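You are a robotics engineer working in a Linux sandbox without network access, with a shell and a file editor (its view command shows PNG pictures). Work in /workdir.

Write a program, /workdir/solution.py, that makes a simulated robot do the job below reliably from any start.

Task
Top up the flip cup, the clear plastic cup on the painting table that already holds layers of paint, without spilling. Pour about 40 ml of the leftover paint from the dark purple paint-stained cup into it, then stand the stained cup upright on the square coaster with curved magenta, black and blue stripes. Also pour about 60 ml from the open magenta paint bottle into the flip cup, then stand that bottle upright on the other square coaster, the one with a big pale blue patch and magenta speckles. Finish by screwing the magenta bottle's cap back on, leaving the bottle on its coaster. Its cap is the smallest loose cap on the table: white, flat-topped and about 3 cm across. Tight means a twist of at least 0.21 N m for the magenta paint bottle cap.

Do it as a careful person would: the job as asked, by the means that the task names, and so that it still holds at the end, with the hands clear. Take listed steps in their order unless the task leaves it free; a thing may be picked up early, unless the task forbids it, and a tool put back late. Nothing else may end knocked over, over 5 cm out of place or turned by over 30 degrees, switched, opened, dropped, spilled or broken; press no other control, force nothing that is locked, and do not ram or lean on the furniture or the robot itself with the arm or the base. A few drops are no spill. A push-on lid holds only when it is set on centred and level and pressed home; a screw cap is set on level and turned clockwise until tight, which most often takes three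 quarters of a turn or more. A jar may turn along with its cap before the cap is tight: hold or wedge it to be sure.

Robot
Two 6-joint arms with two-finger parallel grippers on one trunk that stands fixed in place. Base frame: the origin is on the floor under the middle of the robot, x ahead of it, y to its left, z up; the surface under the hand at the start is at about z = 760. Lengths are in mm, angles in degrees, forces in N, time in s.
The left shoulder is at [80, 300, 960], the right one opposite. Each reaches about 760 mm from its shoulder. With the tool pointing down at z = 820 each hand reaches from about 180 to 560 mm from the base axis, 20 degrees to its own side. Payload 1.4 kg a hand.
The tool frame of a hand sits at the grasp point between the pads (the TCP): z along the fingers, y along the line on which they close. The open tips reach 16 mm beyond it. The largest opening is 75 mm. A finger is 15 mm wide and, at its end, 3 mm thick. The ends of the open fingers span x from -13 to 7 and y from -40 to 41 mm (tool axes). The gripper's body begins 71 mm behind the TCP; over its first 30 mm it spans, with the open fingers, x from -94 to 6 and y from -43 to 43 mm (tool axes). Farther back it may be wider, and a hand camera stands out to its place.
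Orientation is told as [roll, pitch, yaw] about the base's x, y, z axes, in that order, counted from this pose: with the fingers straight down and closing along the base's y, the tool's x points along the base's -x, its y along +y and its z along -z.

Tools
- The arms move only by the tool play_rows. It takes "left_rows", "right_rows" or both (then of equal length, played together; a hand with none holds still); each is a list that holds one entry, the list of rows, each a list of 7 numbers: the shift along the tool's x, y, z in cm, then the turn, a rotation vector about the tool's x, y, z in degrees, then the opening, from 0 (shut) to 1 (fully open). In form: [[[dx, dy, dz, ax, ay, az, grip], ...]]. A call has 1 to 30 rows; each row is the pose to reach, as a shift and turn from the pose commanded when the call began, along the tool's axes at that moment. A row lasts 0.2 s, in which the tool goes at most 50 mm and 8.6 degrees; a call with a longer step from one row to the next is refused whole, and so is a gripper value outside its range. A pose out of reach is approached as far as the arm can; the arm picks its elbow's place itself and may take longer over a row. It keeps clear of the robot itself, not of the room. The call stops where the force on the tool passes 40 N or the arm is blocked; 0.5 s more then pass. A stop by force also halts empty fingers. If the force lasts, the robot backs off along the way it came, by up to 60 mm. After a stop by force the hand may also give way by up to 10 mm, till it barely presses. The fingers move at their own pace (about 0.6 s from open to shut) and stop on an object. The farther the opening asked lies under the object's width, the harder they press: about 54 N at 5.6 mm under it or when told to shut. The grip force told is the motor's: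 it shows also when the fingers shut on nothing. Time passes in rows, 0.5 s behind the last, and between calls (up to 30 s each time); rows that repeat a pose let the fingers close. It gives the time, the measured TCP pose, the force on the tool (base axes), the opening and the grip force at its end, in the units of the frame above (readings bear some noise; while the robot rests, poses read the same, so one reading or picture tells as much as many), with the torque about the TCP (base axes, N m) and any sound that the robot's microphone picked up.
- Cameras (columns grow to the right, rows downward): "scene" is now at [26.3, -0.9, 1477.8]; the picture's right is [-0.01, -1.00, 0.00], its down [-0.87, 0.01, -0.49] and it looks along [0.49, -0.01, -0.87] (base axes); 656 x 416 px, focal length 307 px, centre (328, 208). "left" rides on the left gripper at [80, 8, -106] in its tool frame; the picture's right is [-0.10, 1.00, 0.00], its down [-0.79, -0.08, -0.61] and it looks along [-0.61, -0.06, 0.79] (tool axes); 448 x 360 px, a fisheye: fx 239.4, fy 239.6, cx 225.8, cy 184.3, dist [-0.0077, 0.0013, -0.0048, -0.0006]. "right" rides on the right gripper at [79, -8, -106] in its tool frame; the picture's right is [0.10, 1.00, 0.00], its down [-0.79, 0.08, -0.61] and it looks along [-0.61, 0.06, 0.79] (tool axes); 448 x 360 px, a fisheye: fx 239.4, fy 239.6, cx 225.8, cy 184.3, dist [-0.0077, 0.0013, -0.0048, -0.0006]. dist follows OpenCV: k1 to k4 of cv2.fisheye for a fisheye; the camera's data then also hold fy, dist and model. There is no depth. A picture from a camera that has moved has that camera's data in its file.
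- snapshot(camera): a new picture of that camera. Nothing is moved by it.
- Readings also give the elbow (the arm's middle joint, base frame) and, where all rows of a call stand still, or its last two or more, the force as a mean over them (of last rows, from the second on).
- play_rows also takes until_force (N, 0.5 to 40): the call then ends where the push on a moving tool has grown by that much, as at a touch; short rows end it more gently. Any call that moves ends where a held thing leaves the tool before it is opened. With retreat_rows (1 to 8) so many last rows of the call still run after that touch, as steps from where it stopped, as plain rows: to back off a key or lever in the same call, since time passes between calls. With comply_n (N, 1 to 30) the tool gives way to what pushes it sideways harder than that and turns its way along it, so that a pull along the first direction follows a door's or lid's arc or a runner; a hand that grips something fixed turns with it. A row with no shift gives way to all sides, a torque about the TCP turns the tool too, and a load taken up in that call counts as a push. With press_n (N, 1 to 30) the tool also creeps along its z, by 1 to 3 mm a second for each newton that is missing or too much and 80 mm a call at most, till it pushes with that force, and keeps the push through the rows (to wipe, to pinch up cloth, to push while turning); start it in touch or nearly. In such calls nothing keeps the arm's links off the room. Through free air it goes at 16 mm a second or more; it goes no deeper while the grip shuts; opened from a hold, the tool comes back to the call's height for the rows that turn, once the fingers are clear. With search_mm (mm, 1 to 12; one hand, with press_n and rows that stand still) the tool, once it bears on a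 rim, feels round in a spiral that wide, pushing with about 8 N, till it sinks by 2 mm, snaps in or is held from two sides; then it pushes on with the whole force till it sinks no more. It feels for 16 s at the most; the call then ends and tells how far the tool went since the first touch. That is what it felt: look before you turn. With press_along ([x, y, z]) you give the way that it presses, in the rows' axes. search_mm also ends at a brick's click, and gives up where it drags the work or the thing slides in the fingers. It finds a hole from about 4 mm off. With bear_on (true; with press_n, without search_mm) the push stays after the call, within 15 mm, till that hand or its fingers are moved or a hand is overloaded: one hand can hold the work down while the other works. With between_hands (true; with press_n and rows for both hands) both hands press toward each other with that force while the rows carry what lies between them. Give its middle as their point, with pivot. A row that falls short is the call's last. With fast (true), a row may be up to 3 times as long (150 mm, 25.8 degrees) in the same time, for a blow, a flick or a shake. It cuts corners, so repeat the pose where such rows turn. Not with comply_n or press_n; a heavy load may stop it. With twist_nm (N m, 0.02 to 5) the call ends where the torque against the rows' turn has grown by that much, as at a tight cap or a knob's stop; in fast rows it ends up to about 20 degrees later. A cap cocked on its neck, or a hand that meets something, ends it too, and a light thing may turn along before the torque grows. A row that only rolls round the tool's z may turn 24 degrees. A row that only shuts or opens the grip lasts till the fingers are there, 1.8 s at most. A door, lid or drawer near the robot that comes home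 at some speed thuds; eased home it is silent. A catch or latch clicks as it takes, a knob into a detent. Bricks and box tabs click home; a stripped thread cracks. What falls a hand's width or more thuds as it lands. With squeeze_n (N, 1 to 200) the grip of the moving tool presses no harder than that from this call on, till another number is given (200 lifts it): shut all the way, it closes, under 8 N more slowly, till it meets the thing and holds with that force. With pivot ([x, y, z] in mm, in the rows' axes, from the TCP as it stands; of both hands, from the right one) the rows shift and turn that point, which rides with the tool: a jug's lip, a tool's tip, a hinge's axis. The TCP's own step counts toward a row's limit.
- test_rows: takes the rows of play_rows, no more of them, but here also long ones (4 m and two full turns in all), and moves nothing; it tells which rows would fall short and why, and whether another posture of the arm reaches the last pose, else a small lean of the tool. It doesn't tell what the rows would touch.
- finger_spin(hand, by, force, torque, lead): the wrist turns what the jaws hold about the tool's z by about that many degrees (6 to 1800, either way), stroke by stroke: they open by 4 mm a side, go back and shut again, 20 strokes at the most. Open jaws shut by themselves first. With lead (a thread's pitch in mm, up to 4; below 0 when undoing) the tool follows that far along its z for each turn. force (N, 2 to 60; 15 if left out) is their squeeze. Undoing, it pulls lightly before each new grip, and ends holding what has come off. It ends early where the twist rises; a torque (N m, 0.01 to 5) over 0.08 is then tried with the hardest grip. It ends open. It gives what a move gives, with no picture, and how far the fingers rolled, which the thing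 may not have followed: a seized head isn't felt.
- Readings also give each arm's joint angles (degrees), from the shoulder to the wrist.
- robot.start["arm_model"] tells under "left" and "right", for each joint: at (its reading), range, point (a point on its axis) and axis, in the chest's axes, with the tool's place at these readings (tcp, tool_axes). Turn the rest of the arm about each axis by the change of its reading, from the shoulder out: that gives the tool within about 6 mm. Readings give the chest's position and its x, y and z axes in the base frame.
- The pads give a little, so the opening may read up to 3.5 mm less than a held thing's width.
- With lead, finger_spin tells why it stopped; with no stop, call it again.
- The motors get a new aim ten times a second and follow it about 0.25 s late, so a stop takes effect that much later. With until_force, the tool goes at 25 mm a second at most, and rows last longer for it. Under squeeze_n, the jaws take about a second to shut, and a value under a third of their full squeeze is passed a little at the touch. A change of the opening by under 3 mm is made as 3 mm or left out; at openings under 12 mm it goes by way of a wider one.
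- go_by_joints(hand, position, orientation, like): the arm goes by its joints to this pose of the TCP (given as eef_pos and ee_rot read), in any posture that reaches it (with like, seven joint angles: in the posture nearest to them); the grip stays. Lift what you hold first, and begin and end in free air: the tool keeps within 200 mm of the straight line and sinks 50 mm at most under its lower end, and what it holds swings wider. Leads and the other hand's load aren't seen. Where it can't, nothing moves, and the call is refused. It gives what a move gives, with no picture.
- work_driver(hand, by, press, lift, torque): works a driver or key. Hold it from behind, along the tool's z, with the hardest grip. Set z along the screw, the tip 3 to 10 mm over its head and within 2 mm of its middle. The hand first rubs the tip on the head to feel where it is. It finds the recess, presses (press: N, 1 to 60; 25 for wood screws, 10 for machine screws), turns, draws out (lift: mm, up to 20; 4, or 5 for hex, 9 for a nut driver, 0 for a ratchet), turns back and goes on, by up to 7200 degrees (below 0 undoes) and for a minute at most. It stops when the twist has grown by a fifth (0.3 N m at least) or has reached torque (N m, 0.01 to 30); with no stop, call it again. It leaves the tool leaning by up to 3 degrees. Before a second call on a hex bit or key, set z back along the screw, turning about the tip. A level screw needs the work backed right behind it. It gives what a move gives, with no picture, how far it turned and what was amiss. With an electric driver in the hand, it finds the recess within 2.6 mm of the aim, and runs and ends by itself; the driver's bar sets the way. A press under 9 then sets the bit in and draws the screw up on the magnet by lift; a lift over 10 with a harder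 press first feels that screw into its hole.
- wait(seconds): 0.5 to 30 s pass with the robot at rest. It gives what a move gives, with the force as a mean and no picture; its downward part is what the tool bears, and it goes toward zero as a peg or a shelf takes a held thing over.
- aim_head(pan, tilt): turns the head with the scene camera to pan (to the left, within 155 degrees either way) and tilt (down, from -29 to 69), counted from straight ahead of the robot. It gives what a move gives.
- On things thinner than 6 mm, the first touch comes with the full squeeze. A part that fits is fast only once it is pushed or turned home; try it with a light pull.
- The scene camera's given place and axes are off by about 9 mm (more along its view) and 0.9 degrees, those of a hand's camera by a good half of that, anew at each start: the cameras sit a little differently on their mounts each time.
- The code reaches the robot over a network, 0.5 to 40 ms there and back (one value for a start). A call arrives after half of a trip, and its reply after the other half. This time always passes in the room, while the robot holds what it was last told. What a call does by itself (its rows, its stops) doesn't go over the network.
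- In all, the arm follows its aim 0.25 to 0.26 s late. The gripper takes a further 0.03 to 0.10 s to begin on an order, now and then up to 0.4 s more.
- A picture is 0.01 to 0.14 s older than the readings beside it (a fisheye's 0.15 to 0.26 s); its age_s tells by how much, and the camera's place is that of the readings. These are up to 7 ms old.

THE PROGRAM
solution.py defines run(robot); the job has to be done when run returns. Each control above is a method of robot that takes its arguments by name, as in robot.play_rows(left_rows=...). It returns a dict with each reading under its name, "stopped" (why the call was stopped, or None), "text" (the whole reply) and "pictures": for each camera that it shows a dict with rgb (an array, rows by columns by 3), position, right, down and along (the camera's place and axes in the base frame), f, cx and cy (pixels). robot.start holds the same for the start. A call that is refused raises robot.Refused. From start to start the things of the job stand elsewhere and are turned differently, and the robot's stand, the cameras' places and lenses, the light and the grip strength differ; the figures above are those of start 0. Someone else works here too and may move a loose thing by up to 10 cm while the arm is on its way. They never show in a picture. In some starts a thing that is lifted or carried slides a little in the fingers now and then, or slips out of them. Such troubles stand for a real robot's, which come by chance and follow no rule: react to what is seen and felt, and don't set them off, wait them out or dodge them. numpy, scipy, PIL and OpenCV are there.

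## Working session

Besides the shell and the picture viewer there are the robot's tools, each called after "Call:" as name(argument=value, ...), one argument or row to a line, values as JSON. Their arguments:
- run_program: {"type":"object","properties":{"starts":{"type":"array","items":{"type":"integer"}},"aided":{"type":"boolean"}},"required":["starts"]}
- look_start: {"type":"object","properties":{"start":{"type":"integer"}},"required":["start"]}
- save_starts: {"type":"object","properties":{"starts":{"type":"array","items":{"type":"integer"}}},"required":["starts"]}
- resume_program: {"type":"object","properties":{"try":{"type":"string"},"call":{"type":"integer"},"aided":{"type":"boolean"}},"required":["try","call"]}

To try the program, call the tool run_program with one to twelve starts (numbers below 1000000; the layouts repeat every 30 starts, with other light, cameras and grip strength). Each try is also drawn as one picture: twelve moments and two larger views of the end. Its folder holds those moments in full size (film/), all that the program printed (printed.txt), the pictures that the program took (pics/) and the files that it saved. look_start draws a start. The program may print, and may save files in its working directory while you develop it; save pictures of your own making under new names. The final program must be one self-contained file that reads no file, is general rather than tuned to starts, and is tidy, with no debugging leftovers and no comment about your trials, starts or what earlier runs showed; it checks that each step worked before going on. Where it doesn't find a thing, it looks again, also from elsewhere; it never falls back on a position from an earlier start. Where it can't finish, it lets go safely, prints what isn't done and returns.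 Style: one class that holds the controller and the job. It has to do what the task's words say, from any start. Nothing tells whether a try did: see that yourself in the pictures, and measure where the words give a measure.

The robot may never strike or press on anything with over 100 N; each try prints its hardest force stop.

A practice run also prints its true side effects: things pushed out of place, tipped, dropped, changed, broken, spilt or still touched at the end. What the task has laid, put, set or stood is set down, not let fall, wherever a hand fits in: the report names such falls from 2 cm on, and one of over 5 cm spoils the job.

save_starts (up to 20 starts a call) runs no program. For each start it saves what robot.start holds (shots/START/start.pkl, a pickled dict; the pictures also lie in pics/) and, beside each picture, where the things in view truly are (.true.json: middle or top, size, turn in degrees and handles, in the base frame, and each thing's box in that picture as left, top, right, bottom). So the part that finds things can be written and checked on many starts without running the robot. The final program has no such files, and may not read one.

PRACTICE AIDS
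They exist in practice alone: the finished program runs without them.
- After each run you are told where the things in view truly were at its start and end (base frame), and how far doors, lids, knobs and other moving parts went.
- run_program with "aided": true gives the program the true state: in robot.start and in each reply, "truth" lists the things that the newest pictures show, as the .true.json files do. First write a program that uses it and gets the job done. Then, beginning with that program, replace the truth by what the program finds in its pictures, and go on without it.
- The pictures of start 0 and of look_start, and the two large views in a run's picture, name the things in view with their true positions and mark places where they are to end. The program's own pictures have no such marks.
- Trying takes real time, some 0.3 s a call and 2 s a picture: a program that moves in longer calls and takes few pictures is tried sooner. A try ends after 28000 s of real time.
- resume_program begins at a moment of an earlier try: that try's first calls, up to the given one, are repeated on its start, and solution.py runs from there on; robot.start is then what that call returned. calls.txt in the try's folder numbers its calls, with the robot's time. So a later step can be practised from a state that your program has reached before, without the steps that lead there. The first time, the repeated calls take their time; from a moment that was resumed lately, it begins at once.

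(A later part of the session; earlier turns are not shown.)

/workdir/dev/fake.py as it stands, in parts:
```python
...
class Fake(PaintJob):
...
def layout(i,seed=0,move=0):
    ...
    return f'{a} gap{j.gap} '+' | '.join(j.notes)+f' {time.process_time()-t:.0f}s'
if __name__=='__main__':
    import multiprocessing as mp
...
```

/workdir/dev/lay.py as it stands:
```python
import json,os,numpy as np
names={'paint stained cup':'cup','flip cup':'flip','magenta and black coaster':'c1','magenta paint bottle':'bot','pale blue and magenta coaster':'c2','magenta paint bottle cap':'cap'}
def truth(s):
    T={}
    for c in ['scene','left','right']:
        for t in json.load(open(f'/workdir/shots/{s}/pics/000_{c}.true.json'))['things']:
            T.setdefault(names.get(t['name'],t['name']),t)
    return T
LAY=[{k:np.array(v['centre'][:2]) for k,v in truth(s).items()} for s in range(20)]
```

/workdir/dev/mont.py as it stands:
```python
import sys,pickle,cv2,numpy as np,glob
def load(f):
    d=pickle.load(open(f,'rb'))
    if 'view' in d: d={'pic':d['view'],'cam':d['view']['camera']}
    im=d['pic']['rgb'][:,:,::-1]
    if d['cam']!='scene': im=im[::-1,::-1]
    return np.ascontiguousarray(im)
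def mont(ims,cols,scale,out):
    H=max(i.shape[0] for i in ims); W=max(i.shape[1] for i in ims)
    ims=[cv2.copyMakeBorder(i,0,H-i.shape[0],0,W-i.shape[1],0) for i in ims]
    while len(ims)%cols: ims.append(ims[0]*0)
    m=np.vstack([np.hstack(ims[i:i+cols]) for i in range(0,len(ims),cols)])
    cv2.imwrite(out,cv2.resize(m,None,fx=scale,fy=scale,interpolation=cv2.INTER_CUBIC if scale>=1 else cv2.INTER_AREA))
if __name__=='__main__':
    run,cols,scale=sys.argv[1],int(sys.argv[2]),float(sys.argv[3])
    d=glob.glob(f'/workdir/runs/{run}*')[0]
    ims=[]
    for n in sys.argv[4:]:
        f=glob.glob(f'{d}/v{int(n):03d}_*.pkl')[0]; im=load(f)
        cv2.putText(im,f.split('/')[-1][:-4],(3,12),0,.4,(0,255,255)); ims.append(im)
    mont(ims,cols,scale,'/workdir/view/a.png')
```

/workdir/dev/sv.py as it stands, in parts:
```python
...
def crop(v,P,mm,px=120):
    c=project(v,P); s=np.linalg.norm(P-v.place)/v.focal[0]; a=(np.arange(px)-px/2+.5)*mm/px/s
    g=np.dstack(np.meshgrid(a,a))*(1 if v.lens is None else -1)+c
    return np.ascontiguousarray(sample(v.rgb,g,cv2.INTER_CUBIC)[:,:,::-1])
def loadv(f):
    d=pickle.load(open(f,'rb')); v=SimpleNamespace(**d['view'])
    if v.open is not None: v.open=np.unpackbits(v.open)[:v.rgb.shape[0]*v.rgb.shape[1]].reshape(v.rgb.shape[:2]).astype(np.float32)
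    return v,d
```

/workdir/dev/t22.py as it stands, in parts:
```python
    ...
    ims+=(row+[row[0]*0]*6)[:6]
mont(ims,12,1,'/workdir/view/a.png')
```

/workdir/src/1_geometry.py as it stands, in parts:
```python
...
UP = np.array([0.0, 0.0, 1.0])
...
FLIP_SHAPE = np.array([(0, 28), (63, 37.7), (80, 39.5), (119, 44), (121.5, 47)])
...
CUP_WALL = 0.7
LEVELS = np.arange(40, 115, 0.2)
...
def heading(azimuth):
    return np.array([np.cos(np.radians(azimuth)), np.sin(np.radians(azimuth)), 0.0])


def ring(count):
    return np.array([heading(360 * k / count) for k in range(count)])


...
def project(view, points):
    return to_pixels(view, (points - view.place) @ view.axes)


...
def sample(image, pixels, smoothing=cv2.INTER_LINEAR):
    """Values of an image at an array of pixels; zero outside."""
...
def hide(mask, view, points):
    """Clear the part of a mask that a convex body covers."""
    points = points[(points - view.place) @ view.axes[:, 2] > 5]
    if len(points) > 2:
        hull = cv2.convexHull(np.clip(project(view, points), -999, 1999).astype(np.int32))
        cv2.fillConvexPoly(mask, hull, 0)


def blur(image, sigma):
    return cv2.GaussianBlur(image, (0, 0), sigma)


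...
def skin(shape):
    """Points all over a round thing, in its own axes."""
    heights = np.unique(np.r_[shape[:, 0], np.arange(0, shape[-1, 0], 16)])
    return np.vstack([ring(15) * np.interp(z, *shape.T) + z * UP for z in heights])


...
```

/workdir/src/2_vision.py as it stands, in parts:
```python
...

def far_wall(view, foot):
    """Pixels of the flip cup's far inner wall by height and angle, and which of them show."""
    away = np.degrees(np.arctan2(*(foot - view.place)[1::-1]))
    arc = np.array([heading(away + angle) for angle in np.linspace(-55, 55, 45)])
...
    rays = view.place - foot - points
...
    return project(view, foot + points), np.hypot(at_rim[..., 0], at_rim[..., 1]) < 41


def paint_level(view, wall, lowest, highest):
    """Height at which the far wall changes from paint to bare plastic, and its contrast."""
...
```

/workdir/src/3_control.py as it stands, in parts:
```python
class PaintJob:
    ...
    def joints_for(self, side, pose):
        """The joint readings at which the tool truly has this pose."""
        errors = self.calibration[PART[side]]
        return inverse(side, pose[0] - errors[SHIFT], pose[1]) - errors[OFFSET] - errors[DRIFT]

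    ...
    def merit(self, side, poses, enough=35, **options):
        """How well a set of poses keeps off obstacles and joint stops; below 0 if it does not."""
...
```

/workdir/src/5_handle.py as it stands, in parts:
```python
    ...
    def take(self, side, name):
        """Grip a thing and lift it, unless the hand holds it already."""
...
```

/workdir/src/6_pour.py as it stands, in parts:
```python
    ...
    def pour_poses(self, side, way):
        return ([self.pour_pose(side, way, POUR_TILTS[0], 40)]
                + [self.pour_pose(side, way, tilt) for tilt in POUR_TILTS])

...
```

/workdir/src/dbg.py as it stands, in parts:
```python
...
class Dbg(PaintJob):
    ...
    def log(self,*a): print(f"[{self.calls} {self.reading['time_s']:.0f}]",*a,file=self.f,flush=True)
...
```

Call:
run_program(
  starts=[0,1,2,3],
  aided=true,
)

```text
start 0: the program ran to its end; ended at 202 s after 163 calls; force stops 0; side effects: leftover cup tipped; leftover cup is still touched; picture: runs/017_start0/film.png
truly, at the start (base frame, mm): paint stained cup middle [477.0, 259.0, 822.0], turned 174.0 degrees; flip cup middle [590.0, -34.0, 822.0], turned -175.0 degrees; magenta and black coaster middle [327.0, 208.0, 763.0], turned 76.0 degrees; magenta paint bottle middle [579.0, -152.0, 845.0], turned 139.0 degrees; pale blue and magenta coaster middle [441.0, -2.0, 763.0], turned -65.0 degrees; magenta paint bottle cap middle [420.0, -110.0, 768.0], turned -90.0 degrees; toothpick middle [677.0, 255.0, 761.0], turned -66.0 degrees; purple coated stir stick middle [700.0, -350.0, 761.0], turned -4.0 degrees; clean stir stick middle [696.0, -380.0, 761.0], turned -1.0 degrees; clean stir stick middle [692.0, -410.0, 761.0], turned 2.0 degrees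; plastic riser middle [718.0, 476.0, 791.0], turned -90.0 degrees; orange stained stir stick middle [668.0, 56.0, 761.0], turned -85.0 degrees; plastic riser middle [739.0, 44.0, 791.0], turned -90.0 degrees
truly, at the end (base frame, mm): paint stained cup middle [665.0, 0.0, 970.0], turned 162.0 degrees; flip cup middle [590.0, -34.0, 822.0], turned -175.0 degrees; magenta and black coaster middle [327.0, 208.0, 763.0], turned 76.0 degrees; magenta paint bottle middle [579.0, -152.0, 845.0], turned 139.0 degrees; pale blue and magenta coaster middle [441.0, -2.0, 763.0], turned -65.0 degrees; plastic riser middle [739.0, 44.0, 791.0], turned -90.0 degrees; orange stained stir stick middle [668.0, 56.0, 761.0], turned -85.0 degrees; purple paint bottle cap middle [883.0, -104.0, 1000.0], turned -90.0 degrees; magenta paint bottle cap middle [420.0, -110.0, 768.0], turned -90.0 degrees; purple paint bottle middle [883.0, -104.0, 872.0], turned -90.0 degrees; toothpick middle [677.0, 255.0, 761.0], turned -66.0 degrees; large canvas middle [900.0, 250.0, 830.0], turned -90.0 degrees; grey paint bottle cap middle [950.0, -230.0, 978.0], turned -90.0 degrees; grey paint bottle middle [950.0, -230.0, 861.0], turned -90.0 degrees; white paint bottle middle [1071.0, -69.0, 882.0], turned -90.0 degrees; purple coated stir stick middle [700.0, -350.0, 761.0], turned -4.0 degrees
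Trouble in standing the cup on its coaster: the right hand was stopped: out of reach
Trouble in standing the cup on its coaster: the right hand was stopped: out of reach
Trouble in standing the cup on its coaster: the right hand was stopped: out of reach
Not done: standing the cup on its coaster; pouring from the bottle; standing the bottle on its coaster; screwing the cap on

start 1: the program ran to its end; ended at 193 s after 139 calls; force stops 0; side effects: leftover cup tipped; leftover cup is still touched; picture: runs/017_start1/film.png
truly, at the start (base frame, mm): paint stained cup middle [497.0, 160.0, 822.0], turned 176.0 degrees; flip cup middle [594.0, -3.0, 822.0], turned -175.0 degrees; magenta and black coaster middle [322.0, 189.0, 763.0], turned 86.0 degrees; magenta paint bottle middle [533.0, -242.0, 845.0], turned -151.0 degrees; pale blue and magenta coaster middle [420.0, -17.0, 763.0], turned -48.0 degrees; magenta paint bottle cap middle [420.0, -160.0, 768.0], turned -90.0 degrees; toothpick middle [677.0, 205.0, 761.0], turned -66.0 degrees; purple coated stir stick middle [700.0, -400.0, 761.0], turned -4.0 degrees; clean stir stick middle [696.0, -430.0, 761.0], turned -1.0 degrees; clean stir stick middle [692.0, -460.0, 761.0], turned 2.0 degrees; plastic riser middle [718.0, 426.0, 791.0], turned -90.0 degrees; orange stained stir stick middle [668.0, 6.0, 761.0], turned -85.0 degrees
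truly, at the end (base frame, mm): paint stained cup middle [669.0, 33.0, 966.0], turned 164.0 degrees; flip cup middle [594.0, -3.0, 822.0], turned -175.0 degrees; magenta and black coaster middle [322.0, 189.0, 763.0], turned 86.0 degrees; magenta paint bottle middle [533.0, -242.0, 845.0], turned -151.0 degrees; pale blue and magenta coaster middle [420.0, -17.0, 763.0], turned -48.0 degrees; plastic riser middle [739.0, -6.0, 791.0], turned -90.0 degrees; orange stained stir stick middle [668.0, 6.0, 761.0], turned -85.0 degrees; toothpick middle [677.0, 205.0, 761.0], turned -66.0 degrees; magenta paint bottle cap middle [420.0, -160.0, 768.0], turned -90.0 degrees; purple paint bottle cap middle [883.0, -154.0, 1000.0], turned -90.0 degrees; large canvas middle [900.0, 200.0, 830.0], turned -90.0 degrees; purple paint bottle middle [883.0, -154.0, 872.0], turned -90.0 degrees; white paint bottle cap middle [975.0, -139.0, 778.0], turned -135.0 degrees; plastic riser middle [1058.0, -32.0, 791.0], turned -90.0 degrees; plastic riser middle [718.0, 426.0, 791.0], turned -90.0 degrees; grey paint bottle cap middle [950.0, -280.0, 978.0], turned -90.0 degrees
Trouble in standing the cup on its coaster: the right hand was stopped: out of reach
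Trouble in standing the cup on its coaster: the right hand was stopped: out of reach
Trouble in standing the cup on its coaster: the right hand was stopped: out of reach
Not done: standing the cup on its coaster; pouring from the bottle; standing the bottle on its coaster; screwing the cap on

start 2: the program ran to its end; ended at 195 s after 157 calls; force stops 0; side effects: leftover cup tipped; leftover cup is still touched; picture: runs/017_start2/film.png
truly, at the start (base frame, mm): paint stained cup middle [469.0, 148.0, 822.0], turned 106.0 degrees; flip cup middle [529.0, -70.0, 822.0], turned 17.0 degrees; magenta and black coaster middle [315.0, 115.0, 763.0], turned 86.0 degrees; magenta paint bottle middle [440.0, -270.0, 845.0], turned 177.0 degrees; pale blue and magenta coaster middle [369.0, -34.0, 763.0], turned -51.0 degrees; magenta paint bottle cap middle [370.0, -210.0, 768.0], turned -90.0 degrees; plastic riser middle [668.0, 376.0, 791.0], turned -90.0 degrees; purple coated stir stick middle [650.0, -450.0, 761.0], turned -4.0 degrees; clean stir stick middle [646.0, -480.0, 761.0], turned -1.0 degrees; clean stir stick middle [642.0, -510.0, 761.0], turned 2.0 degrees; orange stained stir stick middle [618.0, -44.0, 761.0], turned -85.0 degrees
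truly, at the end (base frame, mm): paint stained cup middle [608.0, -49.0, 973.0], turned 103.0 degrees; flip cup middle [529.0, -70.0, 822.0], turned 17.0 degrees; magenta and black coaster middle [315.0, 115.0, 763.0], turned 86.0 degrees; magenta paint bottle middle [440.0, -270.0, 845.0], turned 177.0 degrees; pale blue and magenta coaster middle [369.0, -34.0, 763.0], turned -51.0 degrees; plastic riser middle [689.0, -56.0, 791.0], turned -90.0 degrees; orange stained stir stick middle [618.0, -44.0, 761.0], turned -85.0 degrees; purple paint bottle cap middle [833.0, -204.0, 1000.0], turned -90.0 degrees; magenta paint bottle cap middle [370.0, -210.0, 768.0], turned -90.0 degrees; toothpick middle [627.0, 155.0, 761.0], turned -66.0 degrees; purple paint bottle middle [833.0, -204.0, 872.0], turned -90.0 degrees; large canvas middle [850.0, 150.0, 830.0], turned -90.0 degrees; white paint bottle cap middle [925.0, -189.0, 778.0], turned -135.0 degrees; grey paint bottle cap middle [900.0, -330.0, 978.0], turned -90.0 degrees; grey paint bottle middle [900.0, -330.0, 861.0], turned -90.0 degrees; plastic riser middle [1008.0, -82.0, 791.0], turned -90.0 degrees
Trouble in standing the cup on its coaster: the right hand was stopped: out of reach
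Trouble in standing the cup on its coaster: the right hand was stopped: out of reach
Trouble in standing the cup on its coaster: the right hand was stopped: out of reach
Not done: standing the cup on its coaster; pouring from the bottle; standing the bottle on its coaster; screwing the cap on

start 3: the program ran to its end; ended at 192 s after 141 calls; force stops 0; side effects: leftover cup tipped; leftover cup is still touched; picture: runs/017_start3/film.png
truly, at the start (base frame, mm): paint stained cup middle [469.0, 228.0, 822.0], turned -179.0 degrees; flip cup middle [538.0, -46.0, 822.0], turned 44.0 degrees; magenta and black coaster middle [318.0, 225.0, 763.0], turned 106.0 degrees; magenta paint bottle middle [441.0, -169.0, 845.0], turned 167.0 degrees; pale blue and magenta coaster middle [357.0, -48.0, 763.0], turned 175.0 degrees; magenta paint bottle cap middle [370.0, -160.0, 768.0], turned -90.0 degrees; toothpick middle [627.0, 205.0, 761.0], turned -66.0 degrees; purple coated stir stick middle [650.0, -400.0, 761.0], turned -4.0 degrees; clean stir stick middle [646.0, -430.0, 761.0], turned -1.0 degrees; plastic riser middle [668.0, 426.0, 791.0], turned -90.0 degrees; clean stir stick middle [642.0, -460.0, 761.0], turned 2.0 degrees; orange stained stir stick middle [618.0, 6.0, 761.0], turned -85.0 degrees; plastic riser middle [689.0, -6.0, 791.0], turned -90.0 degrees
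truly, at the end (base frame, mm): paint stained cup middle [616.0, -24.0, 972.0], turned 160.0 degrees; flip cup middle [538.0, -46.0, 822.0], turned 44.0 degrees; magenta and black coaster middle [318.0, 225.0, 763.0], turned 106.0 degrees; magenta paint bottle middle [441.0, -169.0, 845.0], turned 167.0 degrees; pale blue and magenta coaster middle [357.0, -48.0, 763.0], turned 175.0 degrees; plastic riser middle [689.0, -6.0, 791.0], turned -90.0 degrees; orange stained stir stick middle [618.0, 6.0, 761.0], turned -85.0 degrees; purple paint bottle cap middle [833.0, -154.0, 1000.0], turned -90.0 degrees; purple paint bottle middle [833.0, -154.0, 872.0], turned -90.0 degrees; magenta paint bottle cap middle [370.0, -160.0, 768.0], turned -90.0 degrees; toothpick middle [627.0, 205.0, 761.0], turned -66.0 degrees; large canvas middle [850.0, 200.0, 830.0], turned -90.0 degrees; white paint bottle cap middle [925.0, -139.0, 778.0], turned -135.0 degrees; grey paint bottle cap middle [900.0, -280.0, 978.0], turned -90.0 degrees; grey paint bottle middle [900.0, -280.0, 861.0], turned -90.0 degrees; plastic riser middle [1008.0, -32.0, 791.0], turned -90.0 degrees
Trouble in standing the cup on its coaster: the right hand was stopped: out of reach
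Trouble in standing the cup on its coaster: the right hand was stopped: out of reach
Trouble in standing the cup on its coaster: the right hand was stopped: out of reach
Not done: standing the cup on its coaster; pouring from the bottle; standing the bottle on its coaster; screwing the cap on
```

```bash
cd /workdir && sed -n '10,200p' runs/017_start0/log.txt | cut -c1-250
```

```text
[31 46] == pour left cup 40
[31 46] == take left cup
[33 64] travel left [380.5 229.  885.6] [ 15.   6. 120.  32. 101.  27.]
[36 68] look 10 left True 130 139
[36 68] search cup [10] 15 [-1.   0.3] 0.88
[36 68] == reach_for left cup -79
[36 68] travel left [456.6 332.7 895. ] [-26.  44.  85.  67.  43.  67.]
[40 76] look 11 left True 66 95
[40 76] search cup [11] 15 [-1.  -1.7] 0.8
[47 84] look 12 left True 91 121
[47 84] search cup [12] 15 [-2.  -1.6] 0.77
[51 91]   -> reach_for True 2s
[54 94]   held cup err [-0.8 -1.   0. ] tilt 0.7 1 w 64.0
[54 94] == plan_pour left
[54 94]   -> plan_pour (-80, -155) 0s
[54 94] travel right [ 511.7 -136.9  975.7] [ 6. 22. 93. 30. 63. 69.]
[57 100] look 14 right True 117 126
[57 100]   held cup err [-0.6 -0.9  0.4] tilt 0.6 1 w 64.0
[57 100] search flip cup [14] 15 [2.  0.3] 0.5
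[57 100] travel left [677.6  13.5 952.2] [ 18.  59.  48.  20.  73. 105.]
[60 108] look 15 right True 117 123
[60 108]   held cup err [-0.7 -3.1  3. ] tilt 47.6 47 w 64.0
[62 109] look 16 left True 11 11
[62 109]   held cup err [-1.8 -2.3  1.7] tilt 47.1 47 w 64.0
[62 109]   hold cup match 0.69 dfoot [-2.5 -0.   0.6] rot [-0.  -0.4 -0. ]
[62 109]   held cup err [-0.5 -0.9  0.3] tilt 47.2 47 w 64.0
[62 109] search flip cup [15] 15 [1.6 0.5] 0.52
[64 112]   pour 17 [48.  57.8 -1.6] [48]
[66 113]   pour 18 [50.  57.8 -1.6] [49]
[68 114]   pour 19 [52.  57.8 -1.6] [52]
[70 114]   pour 20 [54.  57.8 -1.6] [54]
[72 116]   pour 21 [56.  57.6 -2.5] [56]
[74 116]   pour 22 [58.  57.4 -3.3] [58]
[76 117]   pour 23 [60.  57.2 -4.1] [60]
[78 118]   pour 24 [62.  57.2 -4.1] [62]
[80 119]   pour 25 [64.  57.2 -4.1] [64]
[82 120]   pour 26 [66.  57.  -4.9] [66]
[84 121]   pour 27 [68.  57.  -4.9] [68]
[86 122]   pour 28 [70.  56.8 -5.7] [70]
[88 123]   pour 29 [72.  56.8 -5.7] [72]
[90 124]   pour 30 [74.  56.8 -5.7] [74]
[92 125]   pour 31 [76.  56.8 -5.7] [76]
[94 126]   pour 32 [78.  56.8 -5.7] [78]
[96 127]   pour 33 [80.  56.2 -8.2] [80]
[98 128]   pour 34 [82.  58.2  0. ] [82]
[100 129]   pour 35 [82.  59.2  4.1] [82]
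[102 130]   pour 36 [82.  60.6 10. ] [82]
[104 131]   pour 37 [82.  61.2 12.6] [82]
[106 132]   pour 38 [82.  61.8 15.1] [82]
[108 133]   pour 39 [82.  62.2 16.8] [82]
[110 134]   pour 40 [82.  62.8 19.4] [82]
[112 135]   pour 41 [82.  62.8 19.4] [82]
[114 136]   pour 42 [83.  62.8 19.4] [83]
[116 136]   pour 43 [84.  63.  20.2] [84]
[118 137]   pour 44 [85.  63.2 21.1] [85]
[120 138]   pour 45 [86.  63.8 23.7] [86]
[122 139]   pour 46 [86.  63.8 23.7] [86]
[124 140]   pour 47 [87.  64.4 26.3] [87]
[126 140]   pour 48 [88.  64.8 28. ] [88]
[128 142]   pour 49 [88.  64.8 28. ] [88]
[130 142]   pour 50 [89.  65.  28.9] [89]
[132 143]   pour 51 [90.  66.  33.2] [91]
[134 144]   pour 52 [90.  66.  33.2] [91]
[136 145]   pour 53 [90.  66.4 35. ] [91]
[138 146]   pour 54 [91.  67.2 38.5] [91]
[141 151]   pour 55 [91.  67.6 40.3] [49]
[143 153]   pour 56 [91.  67.4 39.4] [49]
[145 155]   pour 57 [91.  67.4 39.4] [49]
[146 156] travel right [ 340. -340. 1015.] [-9. -4. 99. 65. 87. -9.]
[147 160] == stand_on left cup striped coaster
[147 160] == take left cup
[149 161]   held cup err [1.1 3.1 1.3] tilt 47.5 48 w 63.7
[149 161] travel right [235.4 110.8 867.5] [ 78.  19. 135. -26. 103. -89.]
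[151 169] >> play_rows None ["right hand out of reach, approached as far as the arm can: row 2 (row 2: the arm would meet the robot's body; short by 17.0 mm and 4.0 degrees)"]
[151 169] PRINT Trouble in standing the cup on its coaster: the right hand was stopped: out of reach
[151 169] travel right [ 340. -340. 1015.] [-9. -4. 99. 65. 87. -9.]
[153 177] == stand_on left cup striped coaster
[153 177] == take left cup
[155 178]   held cup err [1.9 2.6 2.1] tilt 47.4 48 w 63.0
[155 178] travel right [235.4 110.8 867.5] [ 78.  19. 135. -26. 103. -89.]
[157 186] >> play_rows None ["right hand out of reach, approached as far as the arm can: row 1 (row 1: the arm would meet the robot's body; short by 20.0 mm and 5.0 degrees)"]
[157 186] PRINT Trouble in standing the cup on its coaster: the right hand was stopped: out of reach
[157 186] travel right [ 340. -340. 1015.] [-9. -4. 99. 65. 87. -9.]
[159 193] == stand_on left cup striped coaster
[159 193] == take left cup
[161 194]   held cup err [0.9 2.1 1.3] tilt 47.5 48 w 63.0
[161 194] travel right [235.4 110.8 867.5] [ 78.  19. 135. -26. 103. -89.]
[163 202] >> play_rows None ["right hand out of reach, approached as far as the arm can: row 1 (row 1: the arm would meet the robot's body; short by 21.0 mm and 5.0 degrees)"]
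[163 202] PRINT Trouble in standing the cup on its coaster: the right hand was stopped: out of reach
[163 202] PRINT Not done: standing the cup on its coaster; pouring from the bottle; standing the bottle on its coaster; screwing the cap on
```

View /workdir/runs/017_start0/film.png

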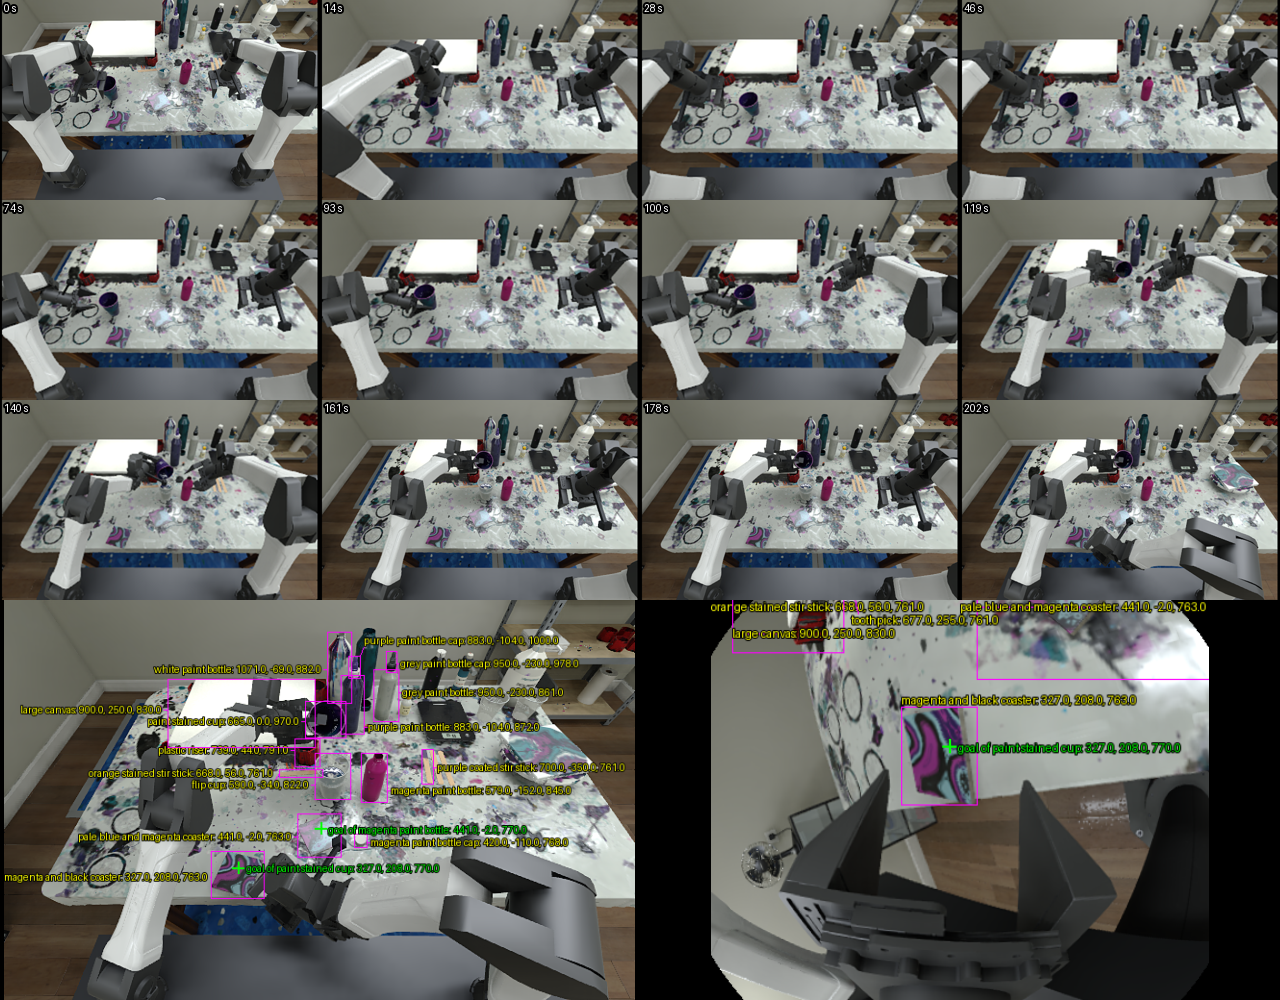

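```bash
cd /workdir && for s in 1 2 3; do grep -h '>>\|hold\|search\|travel right' runs/017_start$s/log.txt | sed -n '7,19p' | cut -c1-170; grep '  pour' runs/017_start$s/log.txt | awk '{printf "%s %s %s %s; ", $2,$5,$6,$7}' | tr -d '[]'; echo; done
```

```text
[36 72] search cup [10] 15 [-0.9  0.9] 0.86
[42 84] search cup [11] 15 [-0.2 -0.1] 0.71
[47 91] search cup [12] 15 [-1.1 -0.9] 0.71
[53 100] travel right [ 555.7 -121.   978.6] [ 6. 44. 58. 53. 55. 52.]
[56 105] search flip cup [14] 15 [2.8 1.1] 0.55
[61 113]   hold cup match 0.7 dfoot [-0.6 -0.   0.7] rot [ 0. -0.  0.]
[61 113] search flip cup [15] 15 [2.7 1.8] 0.56
[127 153] travel right [ 340. -340. 1015.] [ -9.  -3.  99.  66.  86. -10.]
[130 158] travel right [201.9 112.1 860. ] [ 87.  24. 127. -14. 121. -72.]
[131 165] >> play_rows None ["right hand out of reach, approached as far as the arm can: row 28 (row 28: the arm would meet the robot's body; short by 18.0 mm and 4.0 deg
[131 165] travel right [ 340. -340. 1015.] [ -9.  -3.  99.  66.  86. -10.]
[134 172] travel right [201.9 112.1 860. ] [ 87.  24. 127. -14. 121. -72.]
[135 179] >> play_rows None ["right hand out of reach, approached as far as the arm can: row 27 (row 27: the arm would meet the robot's body; short by 4.0 mm and 1.0 degr
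116 48. 56.4 0.; 117 50. 56.4 0.; 118 52. 56.4 0.; 118 54. 56.4 0.; 120 56. 56.4 0.; 120 58. 56.4 0.; 121 60. 56.4 0.; 122 62. 56.4 0.; 123 64. 56.4 0.; 124 66. 56.4 0.; 125 68. 56.4 0.; 126 70. 56.4 0.; 127 72. 56.4 0.; 128 74. 56.4 0.; 129 76. 56.4 0.; 130 78. 56.4 0.; 131 80. 55.8 -2.4; 132 82. 56.4 0.; 133 84. 59.8 14.; 134 84. 60.8 18.2; 136 84. 61.8 22.5; 137 84. 63. 27.6; 138 84. 62.8 26.8; 139 84. 63. 27.6; 140 85. 63.6 30.2; 140 86. 63.6 30.2; 141 87. 63.6 30.2; 142 88. 64. 31.9; 143 89. 64.8 35.4; 148 89. 65.2 37.1; 150 89. 65.8 39.8; 152 89. 66.4 42.4; 
[36 71] search cup [10] 15 [-1.   0.2] 0.87
[41 82] search cup [11] 15 [-1.  -0.2] 0.75
[48 90] search cup [12] 15 [-2.5  0.6] 0.76
[58 102] travel right [ 435.5 -121.1 1044.8] [25. 18. 71. 63. 87. -4.]
[61 106] search flip cup [14] 15 [3.5 0.9] 0.55
[66 114]   hold cup match 0.74 dfoot [ 1.1 -0.   2.2] rot [-0.   1.3 -0. ]
[66 114] search flip cup [15] 15 [2.3 1.6] 0.6
[145 159] travel right [ 340. -340. 1015.] [ -8.  -4. 100.  65.  86.  -8.]
[148 163] travel right [183.8  70.8 864.2] [ 92.  24. 123.   3. 133. -49.]
[149 169] >> play_rows None ["right hand out of reach, approached as far as the arm can: row 25 (row 25: the arm would meet the robot's body; short by 13.0 mm and 3.0 deg
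[149 169] travel right [ 340. -340. 1015.] [ -8.  -4. 100.  65.  86.  -8.]
[152 176] travel right [183.8  70.8 864.2] [ 92.  24. 123.   3. 133. -49.]
[153 182] >> play_rows None ["right hand out of reach, approached as far as the arm can: row 25 (row 25: the arm would meet the robot's body; short by 25.0 mm and 5.0 deg
118 48. 56.8 -0.8; 119 50. 56.6 -1.6; 120 52. 56.6 -1.6; 120 54. 56.6 -1.6; 121 56. 56.6 -1.6; 122 58. 56.4 -2.4; 123 60. 56.4 -2.4; 124 62. 56.4 -2.4; 125 64. 56. -4.1; 126 66. 55.8 -4.9; 127 68. 55.8 -4.9; 128 70. 55.8 -4.9; 129 72. 55.6 -5.7; 130 74. 55.6 -5.7; 130 76. 55.6 -5.7; 131 78. 54.6 -9.7; 132 80. 55.6 -5.7; 133 82. 57. 0.; 134 82. 59.2 9.1; 135 82. 59.4 9.9; 136 82. 61.2 17.5; 137 82. 61.4 18.3; 138 82. 61.6 19.2; 139 83. 62.4 22.6; 140 83. 61.8 20.; 141 84. 62. 20.9; 141 85. 62.6 23.5; 142 85. 63. 25.2; 144 85. 63.2 26.; 144 86. 63.2 26.; 145 87. 64. 29.5; 146 87. 64.4 31.2; 147 87. 64.6 32.1; 148 88. 65. 33.8; 148 89. 65.8 37.3; 153 89. 66.2 39.1; 155 89. 66.2 39.1; 157 89. 66.2 39.1; 
[36 70] search cup [10] 15 [-1.3  0.3] 0.86
[40 77] search cup [11] 15 [-0.9 -1.4] 0.75
[44 82] search cup [12] 15 [-1.4 -1.1] 0.69
[51 92] travel right [ 472.8 -108.9 1013.4] [ 22.  28.  64.  64.  77. -16.]
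[54 98] search flip cup [14] 15 [3.4 0.8] 0.46
[59 107]   hold cup match 0.7 dfoot [ 0.5 -0.   4.3] rot [0.  2.4 0. ]
[59 107] search flip cup [15] 15 [0.6 2.5] 0.53
[125 147] travel right [ 340. -340. 1015.] [-10.  -2.  98.  68.  84.  -5.]
[128 151] travel right [205.9 135.6 874.3] [ 86.  26. 121.  -7. 119. -67.]
[130 160] >> play_rows None ["right hand out of reach, approached as far as the arm can: row 1 (row 1: the arm would meet the robot's body; short by 16.0 mm and 3.0 degre
[130 160] travel right [ 340. -340. 1015.] [-10.  -2.  98.  68.  84.  -5.]
[134 168] travel right [205.9 135.6 874.3] [ 86.  26. 121.  -7. 119. -67.]
[136 176] >> play_rows None ["right hand out of reach, approached as far as the arm can: row 1 (row 1: the arm would meet the robot's body; short by 25.0 mm and 5.0 degre
110 48. 57.6 0.; 110 50. 57.6 0.; 112 52. 57.6 0.; 112 54. 57.6 0.; 113 56. 57.6 0.; 114 58. 57.6 0.; 115 60. 57.6 0.; 116 62. 57.6 0.; 117 64. 57.6 0.; 118 66. 57.6 0.; 119 68. 57.4 -0.8; 120 70. 57.4 -0.8; 121 72. 57.4 -0.8; 122 74. 57.4 -0.8; 123 76. 57.4 -0.8; 124 78. 56.2 -5.7; 125 80. 57.6 0.; 126 82. 59.6 8.3; 127 82. 61.2 15.; 128 82. 62. 18.4; 130 82. 63.2 23.6; 131 82. 63.2 23.6; 132 82. 64. 27.; 133 83. 64. 27.; 133 84. 64.4 28.8; 134 85. 64.4 28.8; 135 86. 65. 31.4; 136 87. 65.2 32.2; 137 87. 66.2 36.6; 142 87. 67. 40.1; 144 87. 66.8 39.2; 146 87. 66.8 39.2; 
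```

```bash
cd /workdir/dev && cat > lv.py <<'E'
from sv import *
def pours(run):
    out=[]; last=None
    for f in sorted(glob.glob(f'/workdir/runs/{run}/v*.pkl')):
        if f.endswith('pour.pkl'):
            v,d=loadv(f); v.n=int(f.split('/')[-1][1:4]); v.t=d['t']
            if last is None or last!=v.camera: out.append((d['things']['flip cup'],[])); last=v.camera
            out[-1][1].append(v)
    return out
if __name__=='__main__':
    ims=[]
    for run in sys.argv[2:]:
      for run in sorted(glob.glob('/workdir/runs/'+run)):
        for k,(f,V) in enumerate(pours(run.split('/')[-1])):
            if str(k) not in sys.argv[1]: continue
            n=len(V); L=np.array([paint_level(v,far_wall(v,f),50,100)[0] for v in V]); i0=max(int(np.argmax(L>L[0]+1)),5)
            for i in [0,i0-4,i0-2,i0-1,i0+1,(i0+n)//2,n-4,n-1]:
                v=V[min(i,n-1)]; im=crop(v,f+85*UP,115,200); cv2.putText(im,f'{run.split("start")[1]} v{v.n} {L[min(i,n-1)]:.1f}',(2,10),0,.4,(0,0,255)); ims.append(im)
    mont(ims,8,1,'/workdir/view/a.png')
E
python3 lv.py 0 '017*'
```

```text
(no output)
```

View /workdir/view/a.png

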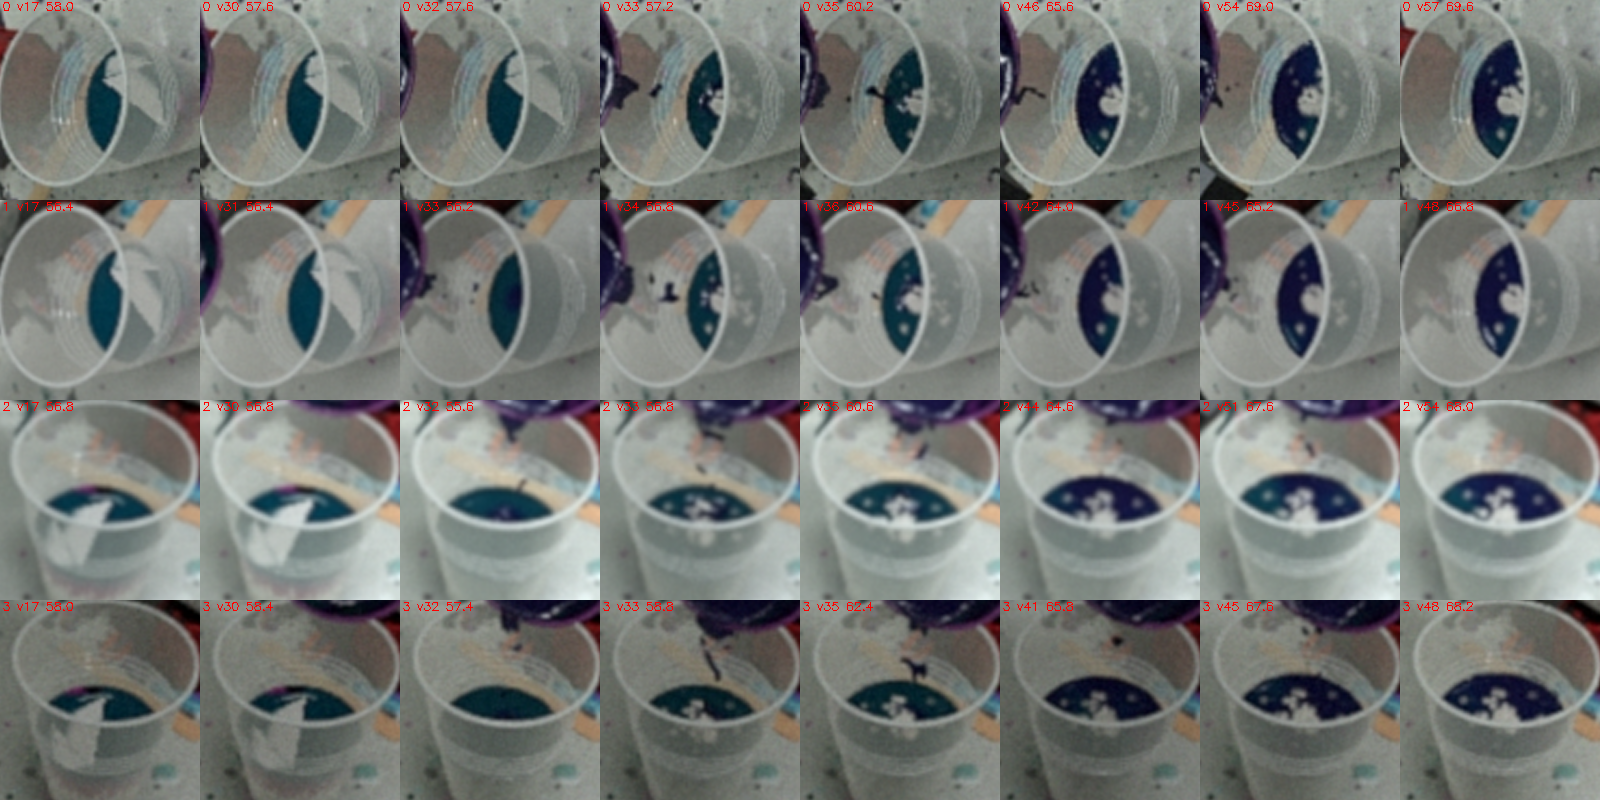

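```bash
cd /workdir/dev && cat > t27.py <<'E'
from lv import *
np.set_printoptions(precision=2)
for s in range(4):
    f,V=pours(f'017_start{s}')[0]; v0=V[0]; P=f+np.array([0,0,0.])
    g0=cv2.cvtColor(v0.rgb,cv2.COLOR_RGB2GRAY).astype(np.float32)
    mask=np.zeros(g0.shape,np.uint8); c=project(v0,f).astype(int); cv2.circle(mask,tuple(c.tolist()),75,1,-1); hide(mask,v0,f+skin(FLIP_SHAPE)*1.1)
    for v in V[4::8]+V[-1:]:
        g=cv2.cvtColor(v.rgb,cv2.COLOR_RGB2GRAY).astype(np.float32)
        _,W=cv2.findTransformECC(g0,g,np.eye(2,3,dtype=np.float32),cv2.MOTION_TRANSLATION,(3,50,1e-5),mask,3)
        print(s,v.n,'image',W[:,2],'read',project(v,P)-project(v0,P),v.joints-v0.joints)
E
python3 t27.py
```

```text
0 21 image [-0.18  0.07] read [-0.04  0.15] [-0.01  0.04 -0.12  0.12 -0.06 -0.11]
0 29 image [-0.49  0.18] read [-0.27  0.18] [ 0.01  0.08 -0.21  0.17 -0.05 -0.08]
0 37 image [-0.7  0.3] read [-0.38  0.19] [ 0.02  0.1  -0.26  0.2  -0.04 -0.07]
0 45 image [-0.91  0.41] read [-0.81  0.17] [ 0.02  0.09 -0.19  0.02 -0.08 -0.03]
0 53 image [-1.11  0.48] read [-0.97  0.15] [ 0.03  0.13 -0.27  0.06 -0.07 -0.02]
0 57 image [-1.32  0.65] read [-1.08  0.16] [ 0.04  0.15 -0.31  0.08 -0.07 -0.  ]
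1 21 image [-0.07  0.13] read [0.03 0.23] [ 0.02 -0.12  0.17 -0.06  0.01  0.02]
1 29 image [-0.24  0.35] read [-0.02  0.32] [ 0.04 -0.12  0.19 -0.1   0.02  0.04]
1 37 image [-0.37  0.58] read [-0.1   0.54] [ 0.07  0.   -0.01  0.02 -0.01 -0.03]
1 45 image [-0.46  0.74] read [-0.14  0.54] [ 0.08  0.03 -0.04  0.02 -0.01 -0.02]
1 48 image [-0.61  0.91] read [-0.23  0.57] [ 0.1   0.06 -0.07  0.    0.    0.  ]
2 21 image [-0.06 -0.12] read [ 0.26 -0.1 ] [ 0.06  0.04 -0.08  0.03  0.13  0.06]
2 29 image [-0.09 -0.37] read [ 0.3  -0.49] [ 0.06 -0.05  0.   -0.07  0.12  0.06]
2 37 image [-0.18 -0.65] read [ 0.24 -0.62] [ 0.08  0.   -0.09 -0.03  0.13  0.08]
2 45 image [-0.25 -0.79] read [ 0.21 -0.75] [ 0.1   0.07 -0.18 -0.    0.14  0.09]
2 53 image [-0.38 -0.78] read [ 0.24 -0.76] [ 0.09  0.08 -0.17 -0.02  0.14  0.08]
2 54 image [-0.4  -0.76] read [ 0.24 -0.76] [ 0.09  0.08 -0.17 -0.02  0.14  0.08]
3 21 image [-0.07 -0.24] read [ 0.   -0.03] [ 0.    0.01 -0.03  0.03  0.    0.  ]
3 29 image [-0.02 -0.53] read [ 0.21 -0.46] [-0.03 -0.03  0.02 -0.08 -0.04 -0.01]
3 37 image [-0.03 -0.74] read [ 0.18 -0.59] [-0.01  0.02 -0.05 -0.07 -0.03  0.01]
3 45 image [-0.1  -0.89] read [ 0.18 -0.63] [ 0.    0.05 -0.07 -0.08 -0.03  0.01]
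3 48 image [-0.19 -1.09] read [ 0.14 -0.72] [ 0.02  0.09 -0.11 -0.08 -0.02  0.03]
```

```bash
cd /workdir/src && python3 - <<'E'
s=open('2_vision.py').read()
s=s[:s.index('def far_wall')]+'''def make_gauge(view, foot):
    """Pixels of the flip cup's far inner wall by height and angle, and of its surroundings."""
    away = np.degrees(np.arctan2(*(foot - view.place)[1::-1]))
    arc = np.array([heading(away + angle) for angle in np.linspace(-60, 60, 49)])
    radii = np.interp(LEVELS, *FLIP_SHAPE.T) - CUP_WALL
    points = radii[:, None, None] * arc + LEVELS[:, None, None] * UP
    rays = view.place - foot - points
    at_rim = points + rays * (FLIP_SHAPE[-1, 0] - points[..., 2:]) / rays[..., 2:]
    around = np.zeros(view.open.shape, np.uint8)
    cv2.circle(around, tuple(project(view, foot + 30 * UP).astype(int).tolist()), 75, 1, -1)
    hide(around, view, foot + skin(FLIP_SHAPE[1:]).clip(None, [99, 99, 150]) * [1, 1, 0] * 0.9 + 50 * UP)
    hide(around, view, foot + np.vstack([ring(16) * 40 + z * UP for z in (50, 150)]))
    return SimpleNamespace(
        wall=project(view, foot + points), showing=np.hypot(at_rim[..., 0], at_rim[..., 1]) < 41,
        around=np.argwhere(around * view.open > 0.5)[:, ::-1].astype(float),
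        first=detail(view.rgb), creep=np.zeros(2))


def detail(rgb):
    grey = np.log(rgb.mean(-1, dtype=np.float32) + 20)
    return blur(grey, 1) - blur(grey, 4)


def track_creep(gauge, view):
    """Follow the slow creep of the resting camera by the flip cup's surroundings."""
    now, first = detail(view.rgb), sample(gauge.first, gauge.around)
    slope = np.c_[tuple(sample(part, gauge.around) for part in np.gradient(gauge.first)[::-1])]
    for tolerance in np.geomspace(0.05, 0.012, 10):
        error = first - sample(now, gauge.around + gauge.creep)
        weighted = slope.T / (1 + (error / tolerance) ** 2) ** 2
        gauge.creep += np.linalg.solve(weighted @ slope + 1e-6 * np.eye(2), weighted @ error)


def paint_level(gauge, view, lowest, highest):
    """Height at which the far wall changes from paint to bare plastic, and its contrast."""
    track_creep(gauge, view)
    grey = sample(view.rgb[..., :2].mean(-1, dtype=np.float32), gauge.wall + gauge.creep)
    step = 10
    contrast = np.zeros_like(grey)
    contrast[step:-step] = (grey[2 * step:] - grey[:-2 * step]) * gauge.showing[:-2 * step]
    contrast = blur(contrast, 2).clip(0).sum(1) / (gauge.showing.sum(1) + 6) / np.median(grey[-100:])
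    contrast[(LEVELS < lowest) | (LEVELS > highest)] = 0
    peak = (contrast - 0.7 * contrast.max()).clip(0) * (np.abs(LEVELS - LEVELS[contrast.argmax()]) < 4)
    return (peak @ LEVELS + 1e-9 * lowest) / (peak.sum() + 1e-9), contrast.max()
'''
s=s.replace("    hide(around, view, foot + skin(FLIP_SHAPE[1:]).clip(None, [99, 99, 150]) * [1, 1, 0] * 0.9 + 50 * UP)\n","")
open('2_vision.py','w').write(s)
E
cd ../dev && cat > lv.py <<'E'
from sv import *
def pours(run):
    out=[]; last=None; looks={}
    for f in sorted(glob.glob(f'/workdir/runs/{run}/v*.pkl')):
        if f.endswith('look.pkl'): looks[f.split('_')[-2]]=f
        if f.endswith('pour.pkl'):
            v,d=loadv(f); v.n=int(f.split('/')[-1][1:4]); v.t=d['t']
            h=[(h,p) for h,p,w in d['held'].values() if h][0]; v.tilt=np.degrees(np.arccos((h[1][1]@h[0].axes)[2,2]))
            if last!=looks[v.camera]: last=looks[v.camera]; out.append((d['things']['flip cup'],loadv(last)[0],[]))
            out[-1][2].append(v)
    return out
if __name__=='__main__':
    import matplotlib; matplotlib.use('Agg'); import matplotlib.pyplot as plt
E
python3 -c "import matplotlib" ; cat >> lv.py <<'E'
E
sed -i '$d' lv.py; cat >> lv.py <<'E'
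    ims=[]
    for run in sys.argv[2:]:
      for run in sorted(glob.glob('/workdir/runs/'+run)):
        for k,(f,v0,V) in enumerate(pours(run.split('/')[-1])):
            if str(k) not in sys.argv[1]: continue
            g=make_gauge(v0,f); R=[]; S=[]
            for v in V:
                R.append(paint_level(g,v,50,100)); S.append(sample(v.rgb,g.wall+g.creep)[::-3,::2,::-1])
            L,C=np.array(R).T; n=len(V); i0=max(int(np.argmax(L>L[0]+1)),5)
            print(run[14:],k,'creep',g.creep,f'C {C.min():.2f}-{C.max():.2f}',' '.join(f'{v.tilt:.0f}:{l:.1f}' for v,l in list(zip(V,L))[:1]+list(zip(V,L))[i0-5:]))
            for i in [0,i0-2,i0+1,(i0+n)//2,n-4,n-1]:
                v=V[min(i,n-1)]; im=crop(v,f+85*UP,115,150); cv2.putText(im,f'{run.split("start")[1]} v{v.n} {L[min(i,n-1)]:.1f}',(2,10),0,.4,(0,0,255)); ims.append(im)
    mont(ims,12,1,'/workdir/view/a.png')
E
python3 lv.py 0 '017*'
cat > t28.py <<'E'
from fake import *
j=Fake(*layout(7)); j.take('left','cup')
for az in range(-110,-20,10):
    print(az,[f"{t}:{j.merit('left',j.pour_poses('left',(az,az+t)),ignore=['flip cup'],other=())+0:.1f}" for t in (-90,-75,-60,-45,-30,-15,0,30,45,60,90)])
for w in((-70,-130),(-60,-105)): print(np.array([j.joints_for('left',p) for p in j.pour_poses('left',w)]))
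E
python3 t28.py
```

```text
017_start0 0 creep [-1.4  0.6] C 0.65-0.83 48:58.5 72:58.5 74:58.5 76:58.5 78:58.5 80:58.1 82:60.1 82:61.2 82:62.7 82:63.3 82:64.0 82:64.4 82:65.1 82:65.3 83:65.3 84:65.4 85:65.7 86:66.3 86:66.4 87:66.8 88:67.3 88:67.4 89:67.5 90:68.7 90:68.9 90:69.2 91:70.0 49:70.7 49:70.7 49:70.6
017_start1 0 creep [-0.6  1. ] C 0.54-0.74 48:57.4 74:57.4 76:57.4 78:57.4 80:56.9 82:57.8 84:61.1 84:62.4 84:63.4 84:64.4 84:64.3 84:64.5 85:65.3 86:65.4 87:65.5 88:65.8 89:66.5 49:67.0 49:67.4 49:68.2
017_start2 0 creep [-0.5 -0.9] C 0.51-0.68 48:57.9 72:57.8 74:57.8 76:57.9 79:56.8 80:58.2 82:59.3 82:61.6 82:62.8 82:63.6 82:64.1 82:64.3 83:65.1 83:65.1 84:65.2 85:65.7 85:66.1 85:66.3 86:66.3 87:67.6 87:67.9 87:68.0 88:68.3 89:69.0 49:69.4 49:69.4 49:69.4
017_start3 0 creep [-0.3 -1.2] C 0.53-0.78 48:58.9 72:58.9 74:59.0 76:59.0 78:58.3 80:59.4 82:61.5 82:63.2 82:64.3 82:65.6 82:65.7 82:66.5 83:66.6 84:66.9 85:67.0 86:67.7 87:67.8 87:68.8 49:69.9 49:69.8 49:69.8
-110 ['-90:-136.6', '-75:-133.7', '-60:-133.5', '-45:-137.1', '-30:-143.6', '-15:-152.5', '0:-203.5', '30:-259.4', '45:-265.2', '60:-256.4', '90:-211.5']
-100 ['-90:-123.9', '-75:-122.5', '-60:-122.8', '-45:-125.1', '-30:-130.1', '-15:-163.8', '0:-212.7', '30:-256.3', '45:-256.1', '60:-247.5', '90:-201.1']
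-90 ['-90:-116.5', '-75:-115.2', '-60:-115.8', '-45:-118.7', '-30:-123.0', '-15:-179.8', '0:-220.3', '30:-252.2', '45:-248.3', '60:-238.6', '90:-187.0']
-80 ['-90:-109.9', '-75:-105.1', '-60:-109.8', '-45:-113.3', '-30:-138.7', '-15:-196.4', '0:-227.5', '30:-247.4', '45:-240.5', '60:-229.3', '90:-152.6']
-70 ['-90:-103.0', '-75:-100.1', '-60:-101.0', '-45:-110.4', '-30:-164.1', '-15:-209.4', '0:-232.6', '30:-242.0', '45:-232.1', '60:-219.3', '90:-160.7']
-60 ['-90:-108.2', '-75:-107.3', '-60:-110.2', '-45:-121.9', '-30:-187.7', '-15:-219.0', '0:-236.1', '30:-235.8', '45:-222.7', '60:-207.0', '90:-143.7']
-50 ['-90:-113.8', '-75:-115.1', '-60:-120.4', '-45:-156.5', '-30:-203.9', '-15:-226.4', '0:-238.3', '30:-228.7', '45:-211.6', '60:-186.5', '90:-132.0']
-40 ['-90:-120.0', '-75:-124.2', '-60:-132.2', '-45:-187.3', '-30:-215.6', '-15:-232.3', '0:-239.2', '30:-220.3', '45:-196.9', '60:-138.5', '90:-123.4']
-30 ['-90:-127.6', '-75:-135.3', '-60:-166.4', '-45:-205.2', '-30:-224.9', '-15:-236.8', '0:-238.9', '30:-209.9', '45:-173.5', '60:-125.8', '90:-116.7']
[[ 27.   57.4  44.2  35.1  95.6 117. ]
 [ 27.   57.9  52.2  26.5  95.6 117. ]
 [ 30.   54.6  59.1  17.3 109.3 106.8]
 [ 33.6  51.9  65.9   5.3 122.4  94.3]
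 [ 36.8  50.4  70.6  -7.3 131.9  80.9]
 [ 39.6  50.6  74.4 -22.2 138.3  65.9]]
[[ 30.4  56.1  38.3  56.5 106.3 132.2]
 [ 30.4  54.8  49.8  46.2 106.3 132.2]
 [ 34.2  61.7  34.9  57.4 122.4 127.6]
 [ 38.5  74.8   8.2  75.  138.6 124.2]
 [ 42.   80.1  -2.1  84.7 151.7 122.5]
 [ 44.8  86.  -12.1  94.8 162.6 122.8]]Traceback (most recent call last):
  File "<string>", line 1, in <module>
    import matplotlib
ModuleNotFoundError: No module named 'matplotlib'
```

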